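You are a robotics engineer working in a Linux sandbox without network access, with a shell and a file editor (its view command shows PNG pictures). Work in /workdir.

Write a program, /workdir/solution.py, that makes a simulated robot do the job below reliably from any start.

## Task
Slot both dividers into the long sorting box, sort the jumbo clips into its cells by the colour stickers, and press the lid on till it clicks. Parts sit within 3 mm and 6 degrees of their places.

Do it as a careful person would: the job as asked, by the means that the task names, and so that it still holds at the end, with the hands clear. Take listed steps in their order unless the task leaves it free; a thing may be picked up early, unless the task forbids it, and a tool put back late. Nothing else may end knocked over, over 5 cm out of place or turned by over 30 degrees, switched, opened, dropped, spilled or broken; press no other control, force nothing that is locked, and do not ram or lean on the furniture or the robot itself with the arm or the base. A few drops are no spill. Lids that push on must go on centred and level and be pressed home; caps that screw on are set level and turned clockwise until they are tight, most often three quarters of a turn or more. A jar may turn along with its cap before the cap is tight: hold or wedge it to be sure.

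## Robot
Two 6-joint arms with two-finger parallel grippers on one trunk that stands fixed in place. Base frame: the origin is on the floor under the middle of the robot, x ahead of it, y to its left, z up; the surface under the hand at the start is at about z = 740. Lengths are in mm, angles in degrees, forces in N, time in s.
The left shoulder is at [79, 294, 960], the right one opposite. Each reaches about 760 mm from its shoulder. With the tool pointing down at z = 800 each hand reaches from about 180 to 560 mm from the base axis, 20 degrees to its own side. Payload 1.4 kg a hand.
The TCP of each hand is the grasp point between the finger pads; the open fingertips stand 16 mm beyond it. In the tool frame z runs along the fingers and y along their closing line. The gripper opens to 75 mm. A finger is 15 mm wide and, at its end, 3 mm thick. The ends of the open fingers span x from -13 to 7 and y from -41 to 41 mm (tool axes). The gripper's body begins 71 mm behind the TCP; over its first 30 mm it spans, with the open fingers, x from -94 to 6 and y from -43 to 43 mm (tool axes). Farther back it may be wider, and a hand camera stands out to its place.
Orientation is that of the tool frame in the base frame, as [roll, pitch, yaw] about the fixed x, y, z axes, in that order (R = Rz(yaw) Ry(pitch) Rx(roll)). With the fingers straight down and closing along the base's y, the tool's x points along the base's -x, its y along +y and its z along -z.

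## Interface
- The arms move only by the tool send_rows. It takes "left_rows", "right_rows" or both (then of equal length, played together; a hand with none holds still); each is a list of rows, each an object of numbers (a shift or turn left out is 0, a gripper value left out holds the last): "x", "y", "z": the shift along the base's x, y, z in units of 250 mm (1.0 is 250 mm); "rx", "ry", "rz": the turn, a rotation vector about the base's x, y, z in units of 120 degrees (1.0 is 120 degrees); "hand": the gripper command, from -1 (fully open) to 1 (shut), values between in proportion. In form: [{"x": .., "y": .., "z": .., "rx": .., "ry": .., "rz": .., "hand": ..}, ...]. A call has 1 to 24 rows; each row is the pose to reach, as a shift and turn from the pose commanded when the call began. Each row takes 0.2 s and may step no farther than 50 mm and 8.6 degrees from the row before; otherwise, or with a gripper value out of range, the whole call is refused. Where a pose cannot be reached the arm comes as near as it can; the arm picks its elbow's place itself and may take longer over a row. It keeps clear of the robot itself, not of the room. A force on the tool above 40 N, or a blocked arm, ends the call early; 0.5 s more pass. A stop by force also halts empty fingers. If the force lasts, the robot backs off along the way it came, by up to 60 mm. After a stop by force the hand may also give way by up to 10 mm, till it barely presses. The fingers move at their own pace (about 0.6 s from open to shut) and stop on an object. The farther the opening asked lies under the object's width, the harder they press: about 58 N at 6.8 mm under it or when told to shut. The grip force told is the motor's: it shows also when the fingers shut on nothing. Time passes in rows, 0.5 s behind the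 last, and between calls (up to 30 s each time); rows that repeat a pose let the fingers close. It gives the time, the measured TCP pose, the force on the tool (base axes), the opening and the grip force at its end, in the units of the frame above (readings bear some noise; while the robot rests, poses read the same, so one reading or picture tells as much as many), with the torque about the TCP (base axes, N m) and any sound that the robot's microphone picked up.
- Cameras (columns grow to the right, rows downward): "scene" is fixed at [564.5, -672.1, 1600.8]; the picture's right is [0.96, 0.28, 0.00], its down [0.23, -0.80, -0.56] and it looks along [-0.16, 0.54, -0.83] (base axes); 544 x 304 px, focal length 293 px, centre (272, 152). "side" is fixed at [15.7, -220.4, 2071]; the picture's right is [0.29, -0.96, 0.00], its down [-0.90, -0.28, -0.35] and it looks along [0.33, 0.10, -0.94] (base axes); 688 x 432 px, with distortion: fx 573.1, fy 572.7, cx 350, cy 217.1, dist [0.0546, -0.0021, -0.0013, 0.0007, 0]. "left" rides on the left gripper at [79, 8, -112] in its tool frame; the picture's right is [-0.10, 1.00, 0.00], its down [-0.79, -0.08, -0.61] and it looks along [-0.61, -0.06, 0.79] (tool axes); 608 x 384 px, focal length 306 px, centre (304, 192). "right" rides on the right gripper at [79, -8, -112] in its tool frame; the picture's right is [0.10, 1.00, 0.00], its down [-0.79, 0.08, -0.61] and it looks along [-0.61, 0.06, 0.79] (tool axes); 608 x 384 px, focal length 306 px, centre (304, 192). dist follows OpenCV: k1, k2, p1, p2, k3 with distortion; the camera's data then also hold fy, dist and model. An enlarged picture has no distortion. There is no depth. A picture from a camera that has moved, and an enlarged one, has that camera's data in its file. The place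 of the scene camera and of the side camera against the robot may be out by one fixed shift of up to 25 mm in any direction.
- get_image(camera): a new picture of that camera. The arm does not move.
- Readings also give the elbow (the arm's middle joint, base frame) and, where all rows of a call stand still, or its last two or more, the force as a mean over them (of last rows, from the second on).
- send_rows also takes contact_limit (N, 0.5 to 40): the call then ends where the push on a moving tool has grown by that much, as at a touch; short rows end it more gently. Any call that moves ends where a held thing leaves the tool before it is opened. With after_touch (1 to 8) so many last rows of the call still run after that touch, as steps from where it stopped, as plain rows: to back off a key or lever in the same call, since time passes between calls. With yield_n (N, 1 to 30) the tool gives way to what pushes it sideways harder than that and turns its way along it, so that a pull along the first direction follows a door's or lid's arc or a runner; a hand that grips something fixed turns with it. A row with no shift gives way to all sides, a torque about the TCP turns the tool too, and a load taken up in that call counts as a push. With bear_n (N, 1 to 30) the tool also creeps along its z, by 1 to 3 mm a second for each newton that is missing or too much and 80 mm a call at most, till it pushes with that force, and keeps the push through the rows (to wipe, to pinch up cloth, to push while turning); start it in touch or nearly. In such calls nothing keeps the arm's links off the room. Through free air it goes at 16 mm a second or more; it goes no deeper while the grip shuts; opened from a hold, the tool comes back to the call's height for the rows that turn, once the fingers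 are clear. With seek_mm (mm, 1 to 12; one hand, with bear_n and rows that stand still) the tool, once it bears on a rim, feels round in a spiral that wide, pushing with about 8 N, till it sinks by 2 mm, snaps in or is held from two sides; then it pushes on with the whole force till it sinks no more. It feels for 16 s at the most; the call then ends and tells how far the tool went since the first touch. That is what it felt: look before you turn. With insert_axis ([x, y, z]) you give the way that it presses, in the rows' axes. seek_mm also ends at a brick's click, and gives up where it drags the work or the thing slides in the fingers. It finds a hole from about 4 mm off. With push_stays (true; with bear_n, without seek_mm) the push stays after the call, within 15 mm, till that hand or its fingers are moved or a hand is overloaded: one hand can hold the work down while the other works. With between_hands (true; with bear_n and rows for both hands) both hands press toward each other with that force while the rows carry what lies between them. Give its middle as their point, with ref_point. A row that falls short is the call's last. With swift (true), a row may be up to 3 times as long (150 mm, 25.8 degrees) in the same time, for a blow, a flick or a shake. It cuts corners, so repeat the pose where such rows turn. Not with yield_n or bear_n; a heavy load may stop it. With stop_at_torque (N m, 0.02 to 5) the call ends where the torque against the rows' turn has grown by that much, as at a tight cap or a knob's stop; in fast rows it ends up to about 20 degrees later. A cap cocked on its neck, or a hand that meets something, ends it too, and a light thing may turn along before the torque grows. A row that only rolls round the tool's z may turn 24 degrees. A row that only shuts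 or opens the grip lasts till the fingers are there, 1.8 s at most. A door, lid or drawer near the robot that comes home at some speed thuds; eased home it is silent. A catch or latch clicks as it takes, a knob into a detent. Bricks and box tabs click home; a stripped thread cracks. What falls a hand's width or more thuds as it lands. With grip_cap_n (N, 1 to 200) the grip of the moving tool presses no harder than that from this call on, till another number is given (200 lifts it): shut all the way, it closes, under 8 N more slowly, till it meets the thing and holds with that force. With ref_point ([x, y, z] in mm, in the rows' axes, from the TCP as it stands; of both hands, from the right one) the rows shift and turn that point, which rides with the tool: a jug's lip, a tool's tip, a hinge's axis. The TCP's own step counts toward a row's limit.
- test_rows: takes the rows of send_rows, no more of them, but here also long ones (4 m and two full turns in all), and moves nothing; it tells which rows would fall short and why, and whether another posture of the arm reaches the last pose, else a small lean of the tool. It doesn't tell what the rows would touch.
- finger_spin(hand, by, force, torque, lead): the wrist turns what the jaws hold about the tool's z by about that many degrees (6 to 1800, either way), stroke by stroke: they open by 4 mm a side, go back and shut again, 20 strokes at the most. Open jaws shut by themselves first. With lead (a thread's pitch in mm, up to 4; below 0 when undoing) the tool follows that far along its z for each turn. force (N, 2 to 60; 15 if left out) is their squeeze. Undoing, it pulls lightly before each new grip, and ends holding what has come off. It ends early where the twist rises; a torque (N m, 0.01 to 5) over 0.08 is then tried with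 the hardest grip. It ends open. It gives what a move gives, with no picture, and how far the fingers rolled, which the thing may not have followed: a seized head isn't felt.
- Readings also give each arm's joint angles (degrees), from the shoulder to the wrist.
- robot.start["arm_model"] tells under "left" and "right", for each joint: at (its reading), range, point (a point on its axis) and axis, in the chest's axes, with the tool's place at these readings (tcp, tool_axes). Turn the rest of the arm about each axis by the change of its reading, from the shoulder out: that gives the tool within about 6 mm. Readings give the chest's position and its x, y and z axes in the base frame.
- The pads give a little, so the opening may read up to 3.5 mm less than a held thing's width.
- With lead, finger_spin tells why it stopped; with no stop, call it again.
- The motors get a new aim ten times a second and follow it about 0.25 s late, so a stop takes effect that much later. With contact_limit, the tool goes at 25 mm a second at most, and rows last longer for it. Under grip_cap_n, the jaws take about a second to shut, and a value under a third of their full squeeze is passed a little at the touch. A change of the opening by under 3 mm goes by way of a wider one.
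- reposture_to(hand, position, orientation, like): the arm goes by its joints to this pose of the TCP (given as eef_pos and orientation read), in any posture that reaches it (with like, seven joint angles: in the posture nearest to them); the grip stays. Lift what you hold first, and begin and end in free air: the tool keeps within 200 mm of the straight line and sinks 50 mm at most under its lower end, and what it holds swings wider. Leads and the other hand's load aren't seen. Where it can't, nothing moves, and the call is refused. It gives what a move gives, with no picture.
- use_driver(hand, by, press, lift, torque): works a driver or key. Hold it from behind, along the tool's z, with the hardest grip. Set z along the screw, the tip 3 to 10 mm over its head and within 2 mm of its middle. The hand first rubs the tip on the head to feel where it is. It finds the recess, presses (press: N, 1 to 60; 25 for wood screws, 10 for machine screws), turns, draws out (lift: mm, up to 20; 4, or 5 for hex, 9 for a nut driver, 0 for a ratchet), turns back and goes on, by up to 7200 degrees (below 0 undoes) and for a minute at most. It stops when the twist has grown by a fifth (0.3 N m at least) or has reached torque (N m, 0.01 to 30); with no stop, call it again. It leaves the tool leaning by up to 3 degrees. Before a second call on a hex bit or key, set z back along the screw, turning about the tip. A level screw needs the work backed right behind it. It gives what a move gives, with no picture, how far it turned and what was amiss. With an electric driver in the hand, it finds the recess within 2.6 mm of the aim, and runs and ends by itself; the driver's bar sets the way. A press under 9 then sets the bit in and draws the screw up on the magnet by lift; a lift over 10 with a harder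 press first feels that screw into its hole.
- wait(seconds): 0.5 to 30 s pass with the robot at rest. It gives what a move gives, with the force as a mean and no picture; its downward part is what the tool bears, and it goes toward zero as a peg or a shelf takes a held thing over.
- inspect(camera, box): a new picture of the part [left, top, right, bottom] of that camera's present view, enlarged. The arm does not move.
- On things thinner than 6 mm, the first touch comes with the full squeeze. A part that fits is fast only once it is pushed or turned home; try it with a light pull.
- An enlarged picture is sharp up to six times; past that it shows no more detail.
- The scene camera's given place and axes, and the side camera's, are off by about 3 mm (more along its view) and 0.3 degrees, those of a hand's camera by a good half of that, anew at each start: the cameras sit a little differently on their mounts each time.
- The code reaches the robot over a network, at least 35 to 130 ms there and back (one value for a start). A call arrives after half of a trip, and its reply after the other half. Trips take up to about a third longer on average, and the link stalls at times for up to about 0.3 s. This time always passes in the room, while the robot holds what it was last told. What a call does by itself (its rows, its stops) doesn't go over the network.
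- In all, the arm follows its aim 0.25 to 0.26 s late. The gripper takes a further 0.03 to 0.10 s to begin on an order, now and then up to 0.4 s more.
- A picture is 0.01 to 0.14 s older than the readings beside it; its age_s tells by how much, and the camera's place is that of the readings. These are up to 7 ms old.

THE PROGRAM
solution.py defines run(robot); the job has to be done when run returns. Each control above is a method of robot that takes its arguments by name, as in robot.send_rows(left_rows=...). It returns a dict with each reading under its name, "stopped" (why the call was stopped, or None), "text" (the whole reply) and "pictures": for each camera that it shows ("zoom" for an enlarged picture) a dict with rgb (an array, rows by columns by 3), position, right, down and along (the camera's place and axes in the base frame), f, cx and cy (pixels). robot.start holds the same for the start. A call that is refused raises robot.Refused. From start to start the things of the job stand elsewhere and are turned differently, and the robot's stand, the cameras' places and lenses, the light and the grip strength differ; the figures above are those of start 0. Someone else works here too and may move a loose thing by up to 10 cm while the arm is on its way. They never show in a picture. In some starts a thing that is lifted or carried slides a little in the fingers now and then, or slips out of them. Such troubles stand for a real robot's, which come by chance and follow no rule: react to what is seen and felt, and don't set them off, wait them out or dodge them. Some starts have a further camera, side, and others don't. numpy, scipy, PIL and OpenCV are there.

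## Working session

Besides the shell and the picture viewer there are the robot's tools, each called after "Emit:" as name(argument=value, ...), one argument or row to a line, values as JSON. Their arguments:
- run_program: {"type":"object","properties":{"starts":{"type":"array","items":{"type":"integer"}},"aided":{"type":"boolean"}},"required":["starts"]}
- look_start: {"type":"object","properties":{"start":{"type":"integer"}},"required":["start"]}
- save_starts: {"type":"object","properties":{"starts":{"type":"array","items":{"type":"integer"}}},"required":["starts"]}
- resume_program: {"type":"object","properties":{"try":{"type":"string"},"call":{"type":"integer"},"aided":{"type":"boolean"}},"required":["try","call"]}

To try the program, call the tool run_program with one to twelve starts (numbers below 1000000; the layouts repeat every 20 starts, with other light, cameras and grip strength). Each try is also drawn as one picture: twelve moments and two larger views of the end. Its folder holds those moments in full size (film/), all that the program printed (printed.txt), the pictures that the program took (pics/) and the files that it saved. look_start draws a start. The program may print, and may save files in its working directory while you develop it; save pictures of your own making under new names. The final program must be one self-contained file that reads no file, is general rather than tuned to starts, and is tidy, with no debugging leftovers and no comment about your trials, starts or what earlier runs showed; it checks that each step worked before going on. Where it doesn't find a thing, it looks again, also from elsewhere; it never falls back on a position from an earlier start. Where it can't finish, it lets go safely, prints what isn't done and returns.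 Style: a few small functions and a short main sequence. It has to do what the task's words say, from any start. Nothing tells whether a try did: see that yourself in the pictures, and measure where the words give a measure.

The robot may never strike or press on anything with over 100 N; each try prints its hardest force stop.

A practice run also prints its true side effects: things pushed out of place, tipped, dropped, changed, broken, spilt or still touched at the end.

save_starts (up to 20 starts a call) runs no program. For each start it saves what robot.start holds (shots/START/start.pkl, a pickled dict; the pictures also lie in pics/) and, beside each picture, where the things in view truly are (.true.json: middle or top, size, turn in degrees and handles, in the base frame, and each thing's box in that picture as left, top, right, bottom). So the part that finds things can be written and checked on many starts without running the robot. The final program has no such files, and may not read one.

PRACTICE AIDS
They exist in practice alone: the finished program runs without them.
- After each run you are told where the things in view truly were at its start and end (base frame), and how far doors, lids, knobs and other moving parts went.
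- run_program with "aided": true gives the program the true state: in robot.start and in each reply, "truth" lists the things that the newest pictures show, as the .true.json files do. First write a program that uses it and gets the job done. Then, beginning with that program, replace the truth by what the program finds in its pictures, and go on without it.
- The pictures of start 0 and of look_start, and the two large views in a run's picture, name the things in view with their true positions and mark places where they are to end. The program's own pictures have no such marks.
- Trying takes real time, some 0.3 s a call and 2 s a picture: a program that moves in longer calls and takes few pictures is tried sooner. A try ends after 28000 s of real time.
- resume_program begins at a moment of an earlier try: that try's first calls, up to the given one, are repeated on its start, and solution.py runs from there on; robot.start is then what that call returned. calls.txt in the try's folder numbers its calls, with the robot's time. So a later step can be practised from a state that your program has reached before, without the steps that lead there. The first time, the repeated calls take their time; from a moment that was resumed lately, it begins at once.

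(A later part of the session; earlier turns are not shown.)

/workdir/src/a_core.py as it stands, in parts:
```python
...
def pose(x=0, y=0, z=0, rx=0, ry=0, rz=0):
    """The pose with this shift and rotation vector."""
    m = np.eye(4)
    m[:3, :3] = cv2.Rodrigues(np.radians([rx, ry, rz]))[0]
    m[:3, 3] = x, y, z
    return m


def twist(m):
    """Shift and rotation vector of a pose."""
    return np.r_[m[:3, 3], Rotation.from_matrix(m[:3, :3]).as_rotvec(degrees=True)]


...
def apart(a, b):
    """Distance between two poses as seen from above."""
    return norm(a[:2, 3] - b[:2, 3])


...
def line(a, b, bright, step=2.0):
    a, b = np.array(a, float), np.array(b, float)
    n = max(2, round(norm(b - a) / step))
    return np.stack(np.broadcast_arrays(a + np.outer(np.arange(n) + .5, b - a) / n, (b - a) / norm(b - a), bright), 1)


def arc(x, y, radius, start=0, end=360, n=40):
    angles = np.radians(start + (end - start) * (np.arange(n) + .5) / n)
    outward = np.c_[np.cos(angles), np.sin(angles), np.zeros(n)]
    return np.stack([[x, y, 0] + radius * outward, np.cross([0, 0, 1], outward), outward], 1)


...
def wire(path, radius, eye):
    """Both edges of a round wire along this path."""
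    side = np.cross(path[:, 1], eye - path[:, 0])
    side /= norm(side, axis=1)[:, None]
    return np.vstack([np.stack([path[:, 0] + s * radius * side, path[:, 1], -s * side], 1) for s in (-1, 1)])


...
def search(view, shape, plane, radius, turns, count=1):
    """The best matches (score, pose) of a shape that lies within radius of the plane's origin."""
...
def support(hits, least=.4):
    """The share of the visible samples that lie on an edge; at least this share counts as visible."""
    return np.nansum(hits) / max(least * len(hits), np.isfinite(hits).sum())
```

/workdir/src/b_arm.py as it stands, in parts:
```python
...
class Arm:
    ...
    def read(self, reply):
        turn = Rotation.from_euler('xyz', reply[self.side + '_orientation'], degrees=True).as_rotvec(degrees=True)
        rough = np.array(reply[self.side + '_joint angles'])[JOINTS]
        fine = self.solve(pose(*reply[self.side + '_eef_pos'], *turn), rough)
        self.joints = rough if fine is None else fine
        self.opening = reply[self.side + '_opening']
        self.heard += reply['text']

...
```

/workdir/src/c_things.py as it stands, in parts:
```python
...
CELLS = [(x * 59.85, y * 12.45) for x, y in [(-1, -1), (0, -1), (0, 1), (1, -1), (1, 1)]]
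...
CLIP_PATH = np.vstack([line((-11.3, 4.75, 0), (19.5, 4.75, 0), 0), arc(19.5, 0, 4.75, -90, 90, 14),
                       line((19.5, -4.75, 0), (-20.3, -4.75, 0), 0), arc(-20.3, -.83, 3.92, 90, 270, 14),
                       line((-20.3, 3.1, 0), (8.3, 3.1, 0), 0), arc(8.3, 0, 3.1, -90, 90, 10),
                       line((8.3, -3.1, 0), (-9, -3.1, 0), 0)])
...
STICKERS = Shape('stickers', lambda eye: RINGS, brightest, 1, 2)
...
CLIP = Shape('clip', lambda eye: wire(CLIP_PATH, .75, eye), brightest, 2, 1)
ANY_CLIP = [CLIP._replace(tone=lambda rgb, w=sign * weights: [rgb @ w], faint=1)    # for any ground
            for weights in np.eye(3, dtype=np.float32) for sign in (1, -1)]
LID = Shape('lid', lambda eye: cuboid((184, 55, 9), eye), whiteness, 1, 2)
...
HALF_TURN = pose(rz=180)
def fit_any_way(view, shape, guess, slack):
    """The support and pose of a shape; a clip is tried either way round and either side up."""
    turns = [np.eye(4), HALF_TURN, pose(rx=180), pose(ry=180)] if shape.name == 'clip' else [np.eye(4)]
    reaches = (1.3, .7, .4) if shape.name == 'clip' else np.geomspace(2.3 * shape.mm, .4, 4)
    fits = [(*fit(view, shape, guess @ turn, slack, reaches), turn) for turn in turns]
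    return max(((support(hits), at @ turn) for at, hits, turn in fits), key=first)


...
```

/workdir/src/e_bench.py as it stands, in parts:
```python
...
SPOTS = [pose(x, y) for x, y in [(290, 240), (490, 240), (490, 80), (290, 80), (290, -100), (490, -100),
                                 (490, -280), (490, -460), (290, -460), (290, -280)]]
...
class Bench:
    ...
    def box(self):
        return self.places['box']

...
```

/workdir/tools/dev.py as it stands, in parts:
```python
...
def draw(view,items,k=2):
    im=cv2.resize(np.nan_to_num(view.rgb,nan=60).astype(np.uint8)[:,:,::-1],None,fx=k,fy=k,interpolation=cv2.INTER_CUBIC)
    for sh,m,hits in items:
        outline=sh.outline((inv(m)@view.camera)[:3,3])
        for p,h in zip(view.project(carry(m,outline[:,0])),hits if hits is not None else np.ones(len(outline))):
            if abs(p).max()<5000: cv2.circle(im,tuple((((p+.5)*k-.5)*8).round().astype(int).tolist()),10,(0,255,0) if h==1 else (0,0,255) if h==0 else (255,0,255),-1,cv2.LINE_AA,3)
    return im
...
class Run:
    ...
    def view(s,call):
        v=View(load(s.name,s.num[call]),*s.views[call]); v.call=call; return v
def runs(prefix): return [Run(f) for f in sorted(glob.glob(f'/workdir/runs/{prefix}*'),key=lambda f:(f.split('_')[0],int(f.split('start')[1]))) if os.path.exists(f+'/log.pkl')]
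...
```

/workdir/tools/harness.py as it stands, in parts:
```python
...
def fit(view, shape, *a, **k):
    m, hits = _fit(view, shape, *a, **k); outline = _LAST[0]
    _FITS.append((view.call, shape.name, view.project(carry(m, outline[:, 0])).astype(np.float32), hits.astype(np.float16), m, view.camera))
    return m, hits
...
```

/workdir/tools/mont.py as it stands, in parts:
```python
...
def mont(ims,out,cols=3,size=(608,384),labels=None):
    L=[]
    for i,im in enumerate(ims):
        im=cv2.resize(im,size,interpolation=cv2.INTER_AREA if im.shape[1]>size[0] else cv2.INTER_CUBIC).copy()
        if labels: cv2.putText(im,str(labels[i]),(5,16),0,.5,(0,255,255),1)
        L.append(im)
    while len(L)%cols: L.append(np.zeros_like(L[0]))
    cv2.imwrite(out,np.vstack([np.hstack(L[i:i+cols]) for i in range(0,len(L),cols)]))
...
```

```bash
cd /workdir; for d in runs/014_*; do echo $d; sed -n '/ down /,$p' $d/dbg.txt | grep -v -E "see |miss|calibrated" | sed -E "s/\.0([],])/\1/g; s/\('ing box', //; s/\('box lid', //" | cut -c1-150; done
```

```text
runs/014_start12
[78] down 1 [ 0.17  0.31 -7.78 -0.21  0.19  0.01]
[78] TRUE [[414, -110, 751], -27, 1, [740, 762]), [415, -110, 760], -27, 1, [755, 765])]
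[79] SOUND heard: snap
[79] TRUE [[414, -110, 750], -27, 0, [740, 761]), [415, -110, 759], -27, 0, [755, 764])]
[84] SET 1.00 [-0.    0.11 21.6   0.09 -0.5  -0.07]
[84] TRUE [[414, -110, 750], -27, 0, [740, 761]), [414, -110, 759], -27, 0, [755, 764])]
[91] [416.46 -94.55 779.21] [0.6, 0, 3.4] [[740, 761, 750], [755, 764, 759]]
[92] [416.57 -94.75 779.01] [-1, -1, 6.8] [[740, 761, 750], [755, 764, 759]]
[93] [416.49 -95.06 778.41] [-0.4, -0.9, 9.7] [[740, 761, 750], [755, 764, 759]]
[94] [416.48 -94.86 778.31] [-2.3, -1.3, 12] [[740, 761, 750], [755, 764, 759]]
[95] [416.47 -94.75 778.11] [-1.2, -1.6, 13.6] [[740, 761, 750], [755, 764, 759]]
[96] [416.68 -94.95 777.91] [-4.1, -2.5, 15.9] [[740, 761, 750], [755, 764, 759]]
[97] [416.65 -94.34 777.91] [-4.2, -3, 19.4] [[740, 761, 750], [755, 764, 759]]
[98] [416.85 -94.34 777.81] [-4.4, -2.3, 22.6] [[740, 761, 750], [755, 764, 759]]
[99] [416.95 -94.23 777.51] [-5.8, -2.3, 24.2] [[740, 761, 750], [755, 764, 759]]
[100] [416.84 -94.04 776.99] [-6.8, -3.9, 26.8] [[740, 761, 750], [755, 764, 759]]
[106] PRESSED 0.99 [-0.15  0.11 21.51  0.1  -0.6  -0.09]
[106] TRUE [[414, -110, 750], -27, 0, [740, 761]), [415, -110, 759], -27, 0, [755, 764])]
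[113] [ 479.48 -123.31  778.95] [1.2, -0.1, 3.7] [[740, 761, 750], [755, 764, 759]]
[114] [ 479.39 -123.51  778.95] [0.1, -0.8, 6.5] [[740, 761, 750], [755, 764, 759]]
[115] [ 479.39 -123.51  778.65] [-1.2, -0.6, 8.5] [[740, 761, 750], [755, 764, 759]]
[116] [ 479.6  -123.61  778.45] [-3.6, -1, 10.5] [[740, 761, 750], [755, 764, 759]]
[117] [ 479.59 -123.51  777.94] [-3, -2.5, 11.9] [[740, 761, 750], [755, 764, 759]]
[118] [ 479.49 -123.41  777.74] [-3.2, -1.7, 14] [[740, 761, 750], [755, 764, 759]]
[119] [ 479.59 -123.41  777.55] [-1.6, -1.2, 16.3] [[740, 761, 750], [755, 764, 759]]
[120] [ 480.   -123.6   777.25] [-3.4, -1.2, 18.4] [[740, 761, 750], [755, 764, 759]]
[121] [ 480.1  -123.59  777.06] [-5.3, -2.7, 20.3] [[740, 761, 750], [755, 764, 759]]
[122] [ 480.41 -123.68  776.76] [-7.6, -2.7, 23.4] [[740, 761, 750], [755, 764, 759]]
[128] END 0.93 [-0.12  0.08 21.32  0.38 -0.7  -0.16]
[128] TRUE [[415, -109, 750], -27, 0, [740, 761]), [415, -109, 759], -27, 0, [755, 764])]
[135] took 54.30
[136] TRUE [[414, -111, 782], -27, 0, [771, 793]), [414, -111, 791], -27, 0, [786, 796])]
[143] LAST 0.97 [-0.11  0.11 21.38 -0.15 -0.56 -0.15]
[143] TRUE [[421, -106, 750], -28, 0, [740, 761]), [421, -106, 759], -28, 0, [755, 764])]
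runs/014_start16
[76] down 1 [ 0.26 -0.36 -7.59  0.11  0.11  0.01]
[76] TRUE [[468, -141, 750], -104, 0, [740, 761]), [469, -141, 759], 76, 0, [755, 764])]
[77] TRUE [[467, -141, 750], -104, 0, [740, 761]), [467, -141, 759], 76, 0, [755, 764])]
[82] SET 0.97 [ 0.59 -0.16 21.79 -0.4   0.22 -0.01]
[82] TRUE [[467, -141, 750], -104, 0, [740, 761]), [467, -141, 759], 76, 0, [755, 764])]
[89] [ 469.05 -139.6   781.91] [1.8, 1.5, 4.9] [[740, 761, 750], [755, 764, 759]]
[90] [ 468.95 -139.7   781.42] [1.6, 0.4, 7] [[740, 761, 750], [755, 764, 759]]
[91] [ 469.05 -139.5   781.12] [-0.1, -1, 7.3] [[740, 761, 750], [755, 764, 759]]
[92] [ 469.25 -139.4   780.92] [-0.9, -1.4, 9.9] [[740, 761, 750], [755, 764, 759]]
[93] [ 469.45 -139.09  780.44] [-2.5, -1.7, 11.3] [[740, 761, 750], [755, 764, 759]]
[94] [ 469.75 -139.18  779.95] [-1.9, -0.7, 12.2] [[740, 761, 750], [754, 764, 759]]
[95] SOUND heard: snap
[95] [ 469.36 -139.49  779.24] [-3.7, -2.3, 15.9] [[740, 761, 750], [754, 763, 758]]
[96] [ 469.36 -139.49  778.94] [-3.6, -1.3, 18.4] [[740, 761, 750], [754, 763, 758]]
[97] [ 469.56 -139.39  778.45] [-3.4, -2, 19.7] [[740, 761, 750], [754, 763, 758]]
[98] [ 469.76 -139.59  778.26] [-5.2, -2.9, 21.1] [[740, 761, 750], [754, 763, 758]]
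[104] PRESSED 1.00 [ 0.52  0.09 20.72  0.    0.25 -0.08]
[104] TRUE [[468, -141, 750], -104, 0, [740, 761]), [468, -141, 758], 76, 0, [754, 763])]
[111] [ 453.03 -208.72  780.02] [0.5, -0.5, 2.9] [[740, 761, 750], [754, 763, 758]]
[112] [ 453.03 -208.61  779.53] [-0.6, -1.1, 7.1] [[740, 761, 750], [754, 763, 758]]
[113] [ 452.93 -208.82  779.43] [-1, -0.3, 7.3] [[740, 761, 750], [754, 763, 758]]
[114] [ 453.03 -208.92  779.14] [-0.1, -0.5, 11.1] [[740, 761, 750], [753, 763, 758]]
[115] [ 453.23 -208.91  778.84] [-2.2, -1.1, 12.7] [[740, 761, 750], [753, 763, 758]]
[116] [ 453.33 -208.71  778.64] [-1.3, -0.5, 13.6] [[740, 761, 750], [753, 763, 758]]
[117] [ 453.43 -208.71  778.36] [-2.8, -0.5, 18.1] [[740, 761, 750], [753, 763, 758]]
[118] [ 453.84 -208.7   777.96] [-5.9, -1.4, 20] [[740, 761, 750], [753, 763, 758]]
[119] [ 453.94 -208.5   777.68] [-6.3, -2, 22.7] [[740, 761, 750], [753, 763, 758]]
[120] [ 454.24 -208.49  777.47] [-4.1, -1, 25.2] [[740, 761, 750], [753, 763, 758]]
[126] END 0.99 [ 0.52  0.11 20.71 -0.06  0.21 -0.08]
[126] TRUE [[469, -141, 750], -105, 0, [740, 761]), [469, -141, 758], 75, 0, [754, 763])]
[133] took 54.40
[134] TRUE [[469, -141, 779], -105, 1, [768, 790]), [469, -141, 787], 75, 1, [782, 792])]
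[141] LAST 1.00 [ 0.32  0.04 20.73  0.21  0.28 -0.08]
[141] TRUE [[473, -138, 750], -103, 0, [740, 761]), [473, -138, 758], 77, 0, [754, 763])]
runs/014_start7
[80] down 0 [ 2.63 -0.26 -2.93 -0.02 -0.05  0.11]
[80] TRUE [[363, -240, 750], 25, 0, [740, 761]), [366, -240, 762], -155, 2, [754, 770])]
[81] TRUE [[363, -240, 750], 25, 0, [740, 761]), [366, -240, 762], -155, 2, [754, 770])]
[86] SET 0.98 [ 2.05 -0.38 23.98 -0.16  1.84  0.06]
[86] TRUE [[363, -240, 750], 25, 0, [740, 761]), [366, -240, 762], -155, 2, [754, 770])]
[93] [ 358.49 -234.58  782.4 ] [-1, -1.2, 8.3] [[740, 761, 750], [753, 770, 762]]
[94] [ 358.69 -234.47  782.1 ] [-2.1, -1.1, 12.7] [[740, 761, 750], [753, 770, 762]]
[95] [ 358.99 -234.36  782.  ] [-3.4, -1.3, 17] [[740, 761, 750], [753, 770, 761]]
[96] [ 359.28 -234.25  781.61] [-4.5, -1.1, 21.1] [[740, 761, 750], [753, 770, 761]]
[97] [ 359.69 -234.54  781.32] [-5, -0.5, 26.8] [[740, 761, 750], [753, 770, 761]]
[98] [ 360.09 -234.22  780.63] [-5.8, -0.4, 29.5] [[740, 761, 750], [753, 770, 761]]
[99] [ 359.11 -234.15  778.13] [-5.3, -1.3, 31.1] [[740, 761, 750], [753, 770, 761]]
[100] [ 359.61 -233.93  777.74] [-7.9, -2.7, 37.1] [[740, 761, 750], [753, 770, 761]]
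[101] STOPPED stopped in row 2 (right hand): the force on the tool passed its limit at 41 N (the readings are from after the stop); the commanded pose
[101] Traceback (most recent call last):
  File "solution.py", line 1013, in run
    try: _run(_Rec(robot))
         ~~~~^^^^^^^^^^^^^
  File "solution.py", line 973, in run
    press(bench, 0); measure(bench, 'PRESSED')
    ~~~~~^^^^^^^^^^
  File "solution.py", line 946, in press
    arm.slide((0, 0, -5), step=3); dbg(arm.tool[:3, 3], arm.robot.last[arm.side + '_wrist_force'], [t['foot_top_z'] + t['centre'][2:] for t in arm.rob
    ~~~~~~~~~^^^^^^^^^^^^^^^^^^^^
  File "solution.py", line 379, in slide
    self.send([pose(*shift) @ self.forward(self.aim) for shift in path[1:]], **options)
    ~~~~~~~~~^^^^^^^^^^^^^^^^^^^^^^^^^^^^^^^^^^^^^^^^^^^^^^^^^^^^^^^^^^^^^^^^^^^^^^^^^^
  File "solution.py", line 335, in send
    raise Trouble(f'the {self.side} arm was stopped: {reply["stopped"]}')
<run_path>.Trouble: the right arm was stopped: stopped in row 2 (right hand): the force on the tool passed its limit at 41 N (the readings are from af

runs/014_start9
[83] down 0 [-0.23  0.22 -5.8   0.21  0.15  0.04]
[83] TRUE [[403, -57, 750], 85, 0, [740, 761]), [403, -56, 761], 85, 0, [756, 766])]
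[84] TRUE [[403, -57, 750], 85, 0, [740, 761]), [403, -56, 759], 85, 0, [755, 764])]
[89] SET 0.99 [-0.32 -0.15 22.16 -0.09 -0.   -0.1 ]
[89] TRUE [[403, -57, 750], 85, 0, [740, 761]), [403, -56, 759], 85, 0, [755, 764])]
[96] [394.73 -49.34 779.65] [-3.3, -1.7, 3.7] [[740, 761, 750], [755, 764, 759]]
[97] [394.93 -49.33 779.45] [-0.5, -0.9, 4.5] [[740, 761, 750], [755, 764, 759]]
[98] [395.03 -49.34 778.85] [-2.3, -2.4, 9.9] [[740, 761, 750], [755, 764, 759]]
[99] [395.33 -49.43 778.65] [-3.2, -3.6, 11] [[740, 761, 750], [755, 764, 759]]
[100] [395.32 -49.14 777.85] [-2.4, -1.8, 11.9] [[740, 761, 750], [754, 764, 759]]
[101] SOUND heard: snap
[101] [395.12 -49.34 777.15] [-3.6, -3.1, 14.3] [[740, 761, 750], [754, 763, 758]]
[102] [395.22 -49.24 776.85] [-4.1, -3.8, 16.7] [[740, 761, 750], [754, 763, 758]]
[103] [395.32 -49.14 776.45] [-3.7, -2.6, 19.3] [[740, 761, 750], [754, 763, 758]]
[104] [395.42 -48.93 776.26] [-4.4, -4.3, 21.3] [[740, 761, 750], [753, 763, 758]]
[105] [395.62 -49.03 776.05] [-4.1, -3.1, 23.2] [[740, 761, 750], [753, 763, 758]]
[111] PRESSED 1.00 [-0.   -0.14 20.96 -0.03 -0.02 -0.08]
[111] TRUE [[403, -56, 750], 85, 0, [740, 761]), [403, -56, 758], 85, 0, [754, 763])]
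[118] [401.62  21.76 779.99] [0.9, 0.5, 2.3] [[740, 761, 750], [754, 763, 758]]
[119] [401.61  21.86 779.5 ] [1.2, 0.9, 5.9] [[740, 761, 750], [753, 763, 758]]
[120] [401.21  21.94 779.19] [2.5, 2, 8.9] [[740, 761, 750], [753, 763, 758]]
[121] [401.21  22.04 778.89] [2.8, 1.1, 9.8] [[740, 761, 750], [753, 763, 758]]
[122] [401.6   22.35 778.79] [0.1, 0.3, 10.4] [[740, 761, 750], [753, 763, 758]]
[123] [402.31  21.37 778.18] [-2.3, -1.9, 12.8] [[740, 761, 750], [753, 763, 758]]
[124] [401.9   22.15 778.08] [-1.6, -1.1, 12.4] [[740, 761, 750], [753, 763, 758]]
[125] [402.    22.46 777.77] [-2, -0.5, 15.2] [[740, 761, 750], [753, 763, 758]]
[126] [402.1   22.66 777.57] [-1, -2.3, 17] [[740, 761, 750], [753, 763, 758]]
[127] [402.09  22.85 777.27] [-1.9, -2.6, 18.5] [[740, 761, 750], [753, 763, 758]]
[133] END 1.00 [-0.   -0.1  20.81 -0.03  0.03 -0.06]
[133] TRUE [[404, -56, 750], 85, 0, [740, 761]), [404, -56, 758], 85, 0, [754, 763])]
[142] took 54.70
[143] TRUE [[402, -57, 781], 85, 0, [770, 792]), [402, -57, 789], 85, 0, [784, 794])]
[150] LAST 1.00 [-0.47 -0.08 20.91 -0.22  0.   -0.08]
[150] TRUE [[405, -51, 750], 84, 0, [740, 761]), [405, -51, 758], 84, 0, [754, 763])]
```

```bash
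cd /workdir
grep -E "miss|lid" runs/014_start7/dbg.txt | tail -9; cat > tmp/q.py <<'E'
exec(open('/workdir/tools/dev.py').read())
r=Run('013_start12'); ims=[]
cs=[c for c in r.num if 290<c<=312]; print(cs)
for c,spot in zip(cs,SPOTS):
    v=r.view(c); it=[]
    for sc,g in search(v,CLIP,pose(z=751)@spot,130,range(0,180,5),14):
        if sc>.45:
            sh,at=fit_any_way(v,CLIP,g,(5,5,5,3,3,5)); 
            if sh>.5 or apart(at,pose(350,103))<20: print(c,round(sc,2),round(sh,2),at[:2,3].round(),end='; ')
    if c in cs[2:4]: ims.append(draw(v,[],1))
mont(ims,'tmp/a.png',2,size=(608,384))
E
python tmp/q.py
```

```text
[74] miss [ 0.05 -0.67  1.89  0.06 -0.55  0.82]
[76] miss [-2.16  0.6   3.94 -2.16  1.92  4.16]
[78] miss [ 0.21  0.21  2.35  0.22 -0.17  1.03]
[80] TRUE [('ing box', [363.0, -240.0, 750.0], 25.0, 0, [740.0, 761.0]), ('box lid', [366.0, -240.0, 762.0], -155.0, 2, [754.0, 770.0])]
[81] TRUE [('ing box', [363.0, -240.0, 750.0], 25.0, 0, [740.0, 761.0]), ('box lid', [366.0, -240.0, 762.0], -155.0, 2, [754.0, 770.0])]
[86] TRUE [('ing box', [363.0, -240.0, 750.0], 25.0, 0, [740.0, 761.0]), ('box lid', [366.0, -240.0, 762.0], -155.0, 2, [754.0, 770.0])]
[91] miss [ 0.79 -0.64  8.45]
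    arm.slide((0, 0, -5), step=3); dbg(arm.tool[:3, 3], arm.robot.last[arm.side + '_wrist_force'], [t['foot_top_z'] + t['centre'][2:] for t in arm.robot.last['truth'] if 'long' in t['name']])
  File "solution.py", line 379, in slide
[294, 296, 298, 300, 302, 304, 306, 308, 310, 312]
294 0.53 0.42 [346. 115.]; 296 0.74 0.85 [496. 159.]; 298 0.78 0.57 [472.  74.]; 298 0.7 0.54 [491. 156.]; 300 0.83 0.51 [345. 102.]; 300 0.53 0.36 [344. 114.]; 300 0.51 0.33 [347.  89.]; 304 0.64 0.57 [ 452. -155.]; 304 0.63 0.57 [ 405. -111.]; 304 0.56 0.52 [407. -96.]; 304 0.54 0.53 [ 418. -102.]; 306 0.61 0.51 [ 445. -160.]; 
```

View /workdir/tmp/a.png

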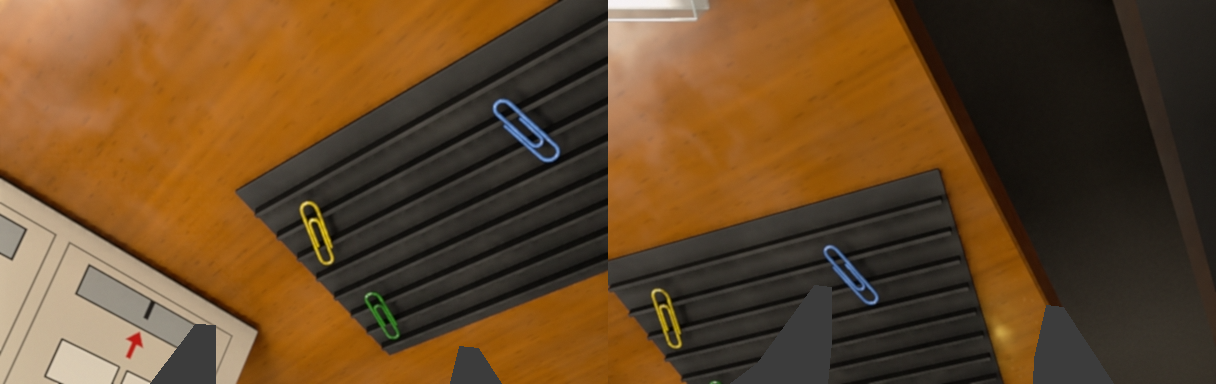

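```bash
cd /workdir && nproc && cat > tmp/q.py <<'E'
exec(open('/workdir/tools/dev.py').read())
from multiprocessing import Pool
cv2.setNumThreads(1)
def one(name):
    r=Run(name); n=int(name.split('start')[1]); out=[]
    cs=[c for c in r.num if 4<c<=25][-10:]
    res={k:[] for k in (0,.0018,.0024,.003)}
    for c,spot in zip(cs,SPOTS):
        v=r.view(c)
        for sc,g in search(v,CLIP,pose(z=751)@spot,130,range(0,180,5),14):
            if sc>.5:
                for k in res:
                    S=CLIP._replace(outline=lambda eye: wire(CLIP_PATH,np.hypot(.7 if k else .75,k*norm(eye)),eye))
                    res[k].append((*fit_any_way(v,S,g,(5,5,5,3,3,5)),sc))
    for k,f in res.items():
        keep=[]
        for sh,at,sc in sorted(f,key=first,reverse=True):
            if all(apart(at,o[1])>25 for o in keep): keep.append((sh,at,sc))
        out.append(f'{k}: '+' '.join('%.2f'%o[0] for o in keep[7:13]))
    return name+' '+' | '.join(out)
with Pool(4) as p: print('\n'.join(p.map(one,[r.name for r in runs('013')+runs('014')[1:2]])))
E
OMP_NUM_THREADS=1 OPENBLAS_NUM_THREADS=1 python tmp/q.py; cat > tmp/q2.py <<'E'
exec(open('/workdir/tools/dev.py').read())
ims=[];L=[]
import time
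for r in runs('013'):
    for n in r.notes:
        if n[1]=='cell':
            v=r.view(n[0]); t=time.time()
            res=[]
            for plane in (pose(z=1.5),pose(z=20),pose(z=10,ry=22),pose(z=10,ry=-22)):
                res.append(max(((*fit_any_way(v,sh,g,(4,4,1,3,2,5)),i) for i,sh in enumerate(ANY_CLIP) for _,g in search(v,sh,n[2]@plane,8,range(-16,17,2),1)),key=first))
            best=res[0]
            print(r.name,n[0],n[3],[round(b[0],2).item() for b in res],best[2],twist(inv(n[2])@best[1])[[0,1,2,5]],round(time.time()-t,1))
            if best[0]<.7: ims.append(draw(v,[(CLIP,best[1],None)][:0],1)); L.append(f'{r.name} {n[0]}')
mont(ims[:8],'tmp/a.png',4,size=(384,243),labels=L)
E
OMP_NUM_THREADS=1 python tmp/q2.py
```

```text
2
013_start7 0: 0.79 0.79 0.79 | 0.0018: 0.51 0.49 0.49 | 0.0024: 0.42 0.41 0.40 | 0.003: 0.46 0.46 0.44 0.44 0.42
013_start12 0: 0.59 0.56 0.52 | 0.0018: 0.61 0.52 0.51 | 0.0024: 0.43 0.40 0.40 | 0.003: 0.40 0.40 0.39 0.34
013_start16 0: 0.65 0.63 0.53 | 0.0018: 0.74 0.74 0.73 | 0.0024: 0.46 0.45 0.45 | 0.003: 0.46 0.45 0.42
014_start9 0: 0.44 0.43 0.40 0.35 | 0.0018: 0.76 0.76 0.76 0.53 | 0.0024: 0.61 0.56 0.39 0.31 | 0.003: 0.41 0.41 0.40 0.39
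013_start7 142 3 [0.64, 0.45, 0.53, 0.44] 5 [-1.04 -2.27  1.15 -0.48] 1.2
013_start7 162 1 [0.61, 0.56, 0.52, 0.56] 1 [ 0.94  1.03  1.39 -2.52] 1.3
013_start7 184 2 [0.57, 0.58, 0.54, 0.42] 3 [-0.88  4.44  1.11 -0.7 ] 1.3
013_start7 215 4 [0.62, 0.52, 0.5, 0.44] 5 [-1.71 -1.74  1.25  3.98] 1.3
013_start7 239 4 [0.57, 0.51, 0.56, 0.43] 5 [ 0.74 -3.08  1.63 -6.04] 1.2
013_start7 263 2 [0.53, 0.62, 0.56, 0.5] 0 [ 1.74  2.98  1.19 -2.55] 1.2
013_start7 289 1 [0.58, 0.51, 0.59, 0.52] 1 [0.65 2.19 1.36 2.  ] 1.2
013_start7 313 3 [0.57, 0.56, 0.53, 0.47] 5 [-0.89 -1.59  1.24 -2.2 ] 1.2
013_start7 343 0 [0.71, 0.48, 0.55, 0.49] 1 [-0.89 -2.3   1.52 -3.88] 1.2
013_start12 134 2 [0.47, 0.4, 0.45, 0.37] 5 [-1.42  3.57  0.95 -1.12] 1.2
013_start12 170 3 [0.57, 0.44, 0.48, 0.42] 5 [-0.07  1.65  1.42 -2.16] 1.2
013_start12 192 0 [0.61, 0.45, 0.52, 0.43] 1 [ -0.12   1.94   1.23 -17.44] 1.2
013_start12 216 1 [0.58, 0.42, 0.56, 0.41] 1 [-1.56 -0.39  0.95 -0.05] 1.1
013_start12 240 4 [0.4, 0.47, 0.53, 0.36] 4 [-8.8  -7.9   2.01  1.37] 1.2
013_start12 262 2 [0.54, 0.46, 0.46, 0.44] 0 [ 7.12 -2.71  1.9   1.15] 1.1
013_start12 284 3 [0.54, 0.45, 0.51, 0.45] 1 [ 2.6   2.72  1.34 -1.35] 1.1
013_start12 362 4 [0.46, 0.38, 0.5, 0.49] 1 [8.52 2.98 1.01 2.55] 1.2
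013_start16 136 1 [0.6, 0.43, 0.41, 0.54] 3 [-0.19  0.69  1.52 -2.75] 1.1
013_start16 160 0 [0.58, 0.5, 0.43, 0.54] 5 [ 0.14  0.56  1.17 -3.43] 1.2
013_start16 186 3 [0.79, 0.39, 0.5, 0.53] 5 [-2.47  0.85  0.8   0.94] 1.2
013_start16 240 3 [0.57, 0.5, 0.47, 0.51] 0 [-2.    1.02  1.17 -0.99] 1.1
013_start16 260 4 [0.55, 0.44, 0.47, 0.54] 5 [ 1.35  2.04  1.15 -1.85] 1.1
013_start16 286 1 [0.53, 0.41, 0.51, 0.43] 5 [-1.18  1.18  1.38  0.68] 1.1
013_start16 317 0 [0.58, 0.47, 0.51, 0.51] 1 [ 0.1   0.35  0.98 -2.82] 1.2
013_start16 397 2 [0.48, 0.44, 0.5, 0.48] 2 [ 0.72 -0.03  1.26 -3.67] 1.2
013_start16 419 2 [0.58, 0.47, 0.46, 0.53] 3 [-0.66 -0.33  1.17 -0.64] 1.2
013_start16 441 4 [0.6, 0.45, 0.49, 0.53] 0 [-3.16 -0.48  1.32  0.27] 1.1
```

```bash
cd /workdir && cat > tmp/q2.py <<'E'
exec(open('/workdir/tools/dev.py').read())
ims=[];L=[]
def loop(r): 
    P=np.vstack([arc(0,0,r,-90,90,20),line((-5,r,0),(0,r,0),0,1),line((-5,-r,0),(0,-r,0),0,1)])
    return lambda eye: wire(P,.75,eye)
ENDS=[s._replace(name='end',outline=loop(r),mm=.7) for s in ANY_CLIP for r in (3.92,4.75)]
def test(v,cell):
    if (inv(cell)@v.camera)[0,3]>0: cell=cell@HALF_TURN
    return max(((support(h),at) for sh in ENDS for _,g in search(v,sh,cell@pose(19.5,z=1.5),6,(-10,0,10),1) for at,h in [fit(v,sh,g,(2,2,1,2,2,8),(1,.6,.4))]),key=first)[0]
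for r in runs('013'):
    done=set(); pos=[];neg=[]
    for n in r.notes:
        if n[1]=='clipheld' and n[3] not in done:
            c=n[0]-1; box=max([f for f in r.fits if f[0]==c],key=lambda f:support(f[3].astype(float)))[4]
            neg.append(test(r.view(c),box@pose(*CELLS[n[3]])))
        if n[1]=='cell':
            done.add(n[3]); v=r.view(n[0]); pos.append(test(v,n[2]))
            if pos[-1]<.72: ims.append(draw(v,[],1)); L.append(f'{r.name} {n[0]} {pos[-1]:.2f}')
    print(r.name,np.array(pos),np.array(neg))
mont(ims[:8],'tmp/a.png',4,size=(384,243),labels=L)
for r in runs('013')+runs('014')[1:2]:
    cs=[c for c in r.num if 4<c<=25][-10:]
    f=[m for c,spot in zip(cs,SPOTS) for m in search(r.view(c),CLIP,pose(z=751)@spot,130,range(0,180,5),14)]
    keep=[]
    for sh,at in sorted(f,key=first,reverse=True):
        if all(apart(at,o[1])>25 for o in keep): keep.append((sh,at))
    print(np.array([k[0] for k in keep[:15]]),[k[1][:2,3].round().tolist() for k in keep[10:14]])
E
rm tmp/a.png; OMP_NUM_THREADS=1 python tmp/q2.py
```

```text
013_start7 [0.82 0.98 0.95 0.97 0.98 0.6  0.8  0.93 1.  ] [0.52 0.42 0.42 0.53 0.33]
013_start12 [0.58 0.78 0.92 0.9  0.73 0.58 0.85 0.7 ] [0.32 0.57 0.55 0.37 0.3 ]
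013_start16 [0.93 0.95 0.95 0.77 0.97 0.72 0.72 0.48 0.52 0.87] [0.43 0.62 0.33 0.93 0.4 ]
[0.9  0.89 0.88 0.88 0.83 0.83 0.82 0.8  0.8  0.77 0.49 0.49 0.49 0.47 0.46] [[306.0, -424.0], [277.0, -379.0], [443.0, -194.0], [395.0, -350.0]]
[0.8  0.79 0.76 0.74 0.71 0.71 0.7  0.69 0.66 0.61 0.5  0.5  0.48 0.46 0.45] [[338.0, -124.0], [414.0, -102.0], [360.0, -71.0], [334.0, -273.0]]
[0.87 0.85 0.84 0.81 0.81 0.77 0.77 0.75 0.74 0.71 0.46 0.46 0.44 0.43 0.42] [[488.0, -152.0], [472.0, -208.0], [494.0, -352.0], [488.0, -62.0]]
[0.84 0.83 0.81 0.77 0.75 0.74 0.73 0.72 0.7  0.69 0.62 0.48 0.42 0.42 0.4 ] [[406.0, 193.0], [426.0, -123.0], [385.0, -152.0], [428.0, -5.0]]
```

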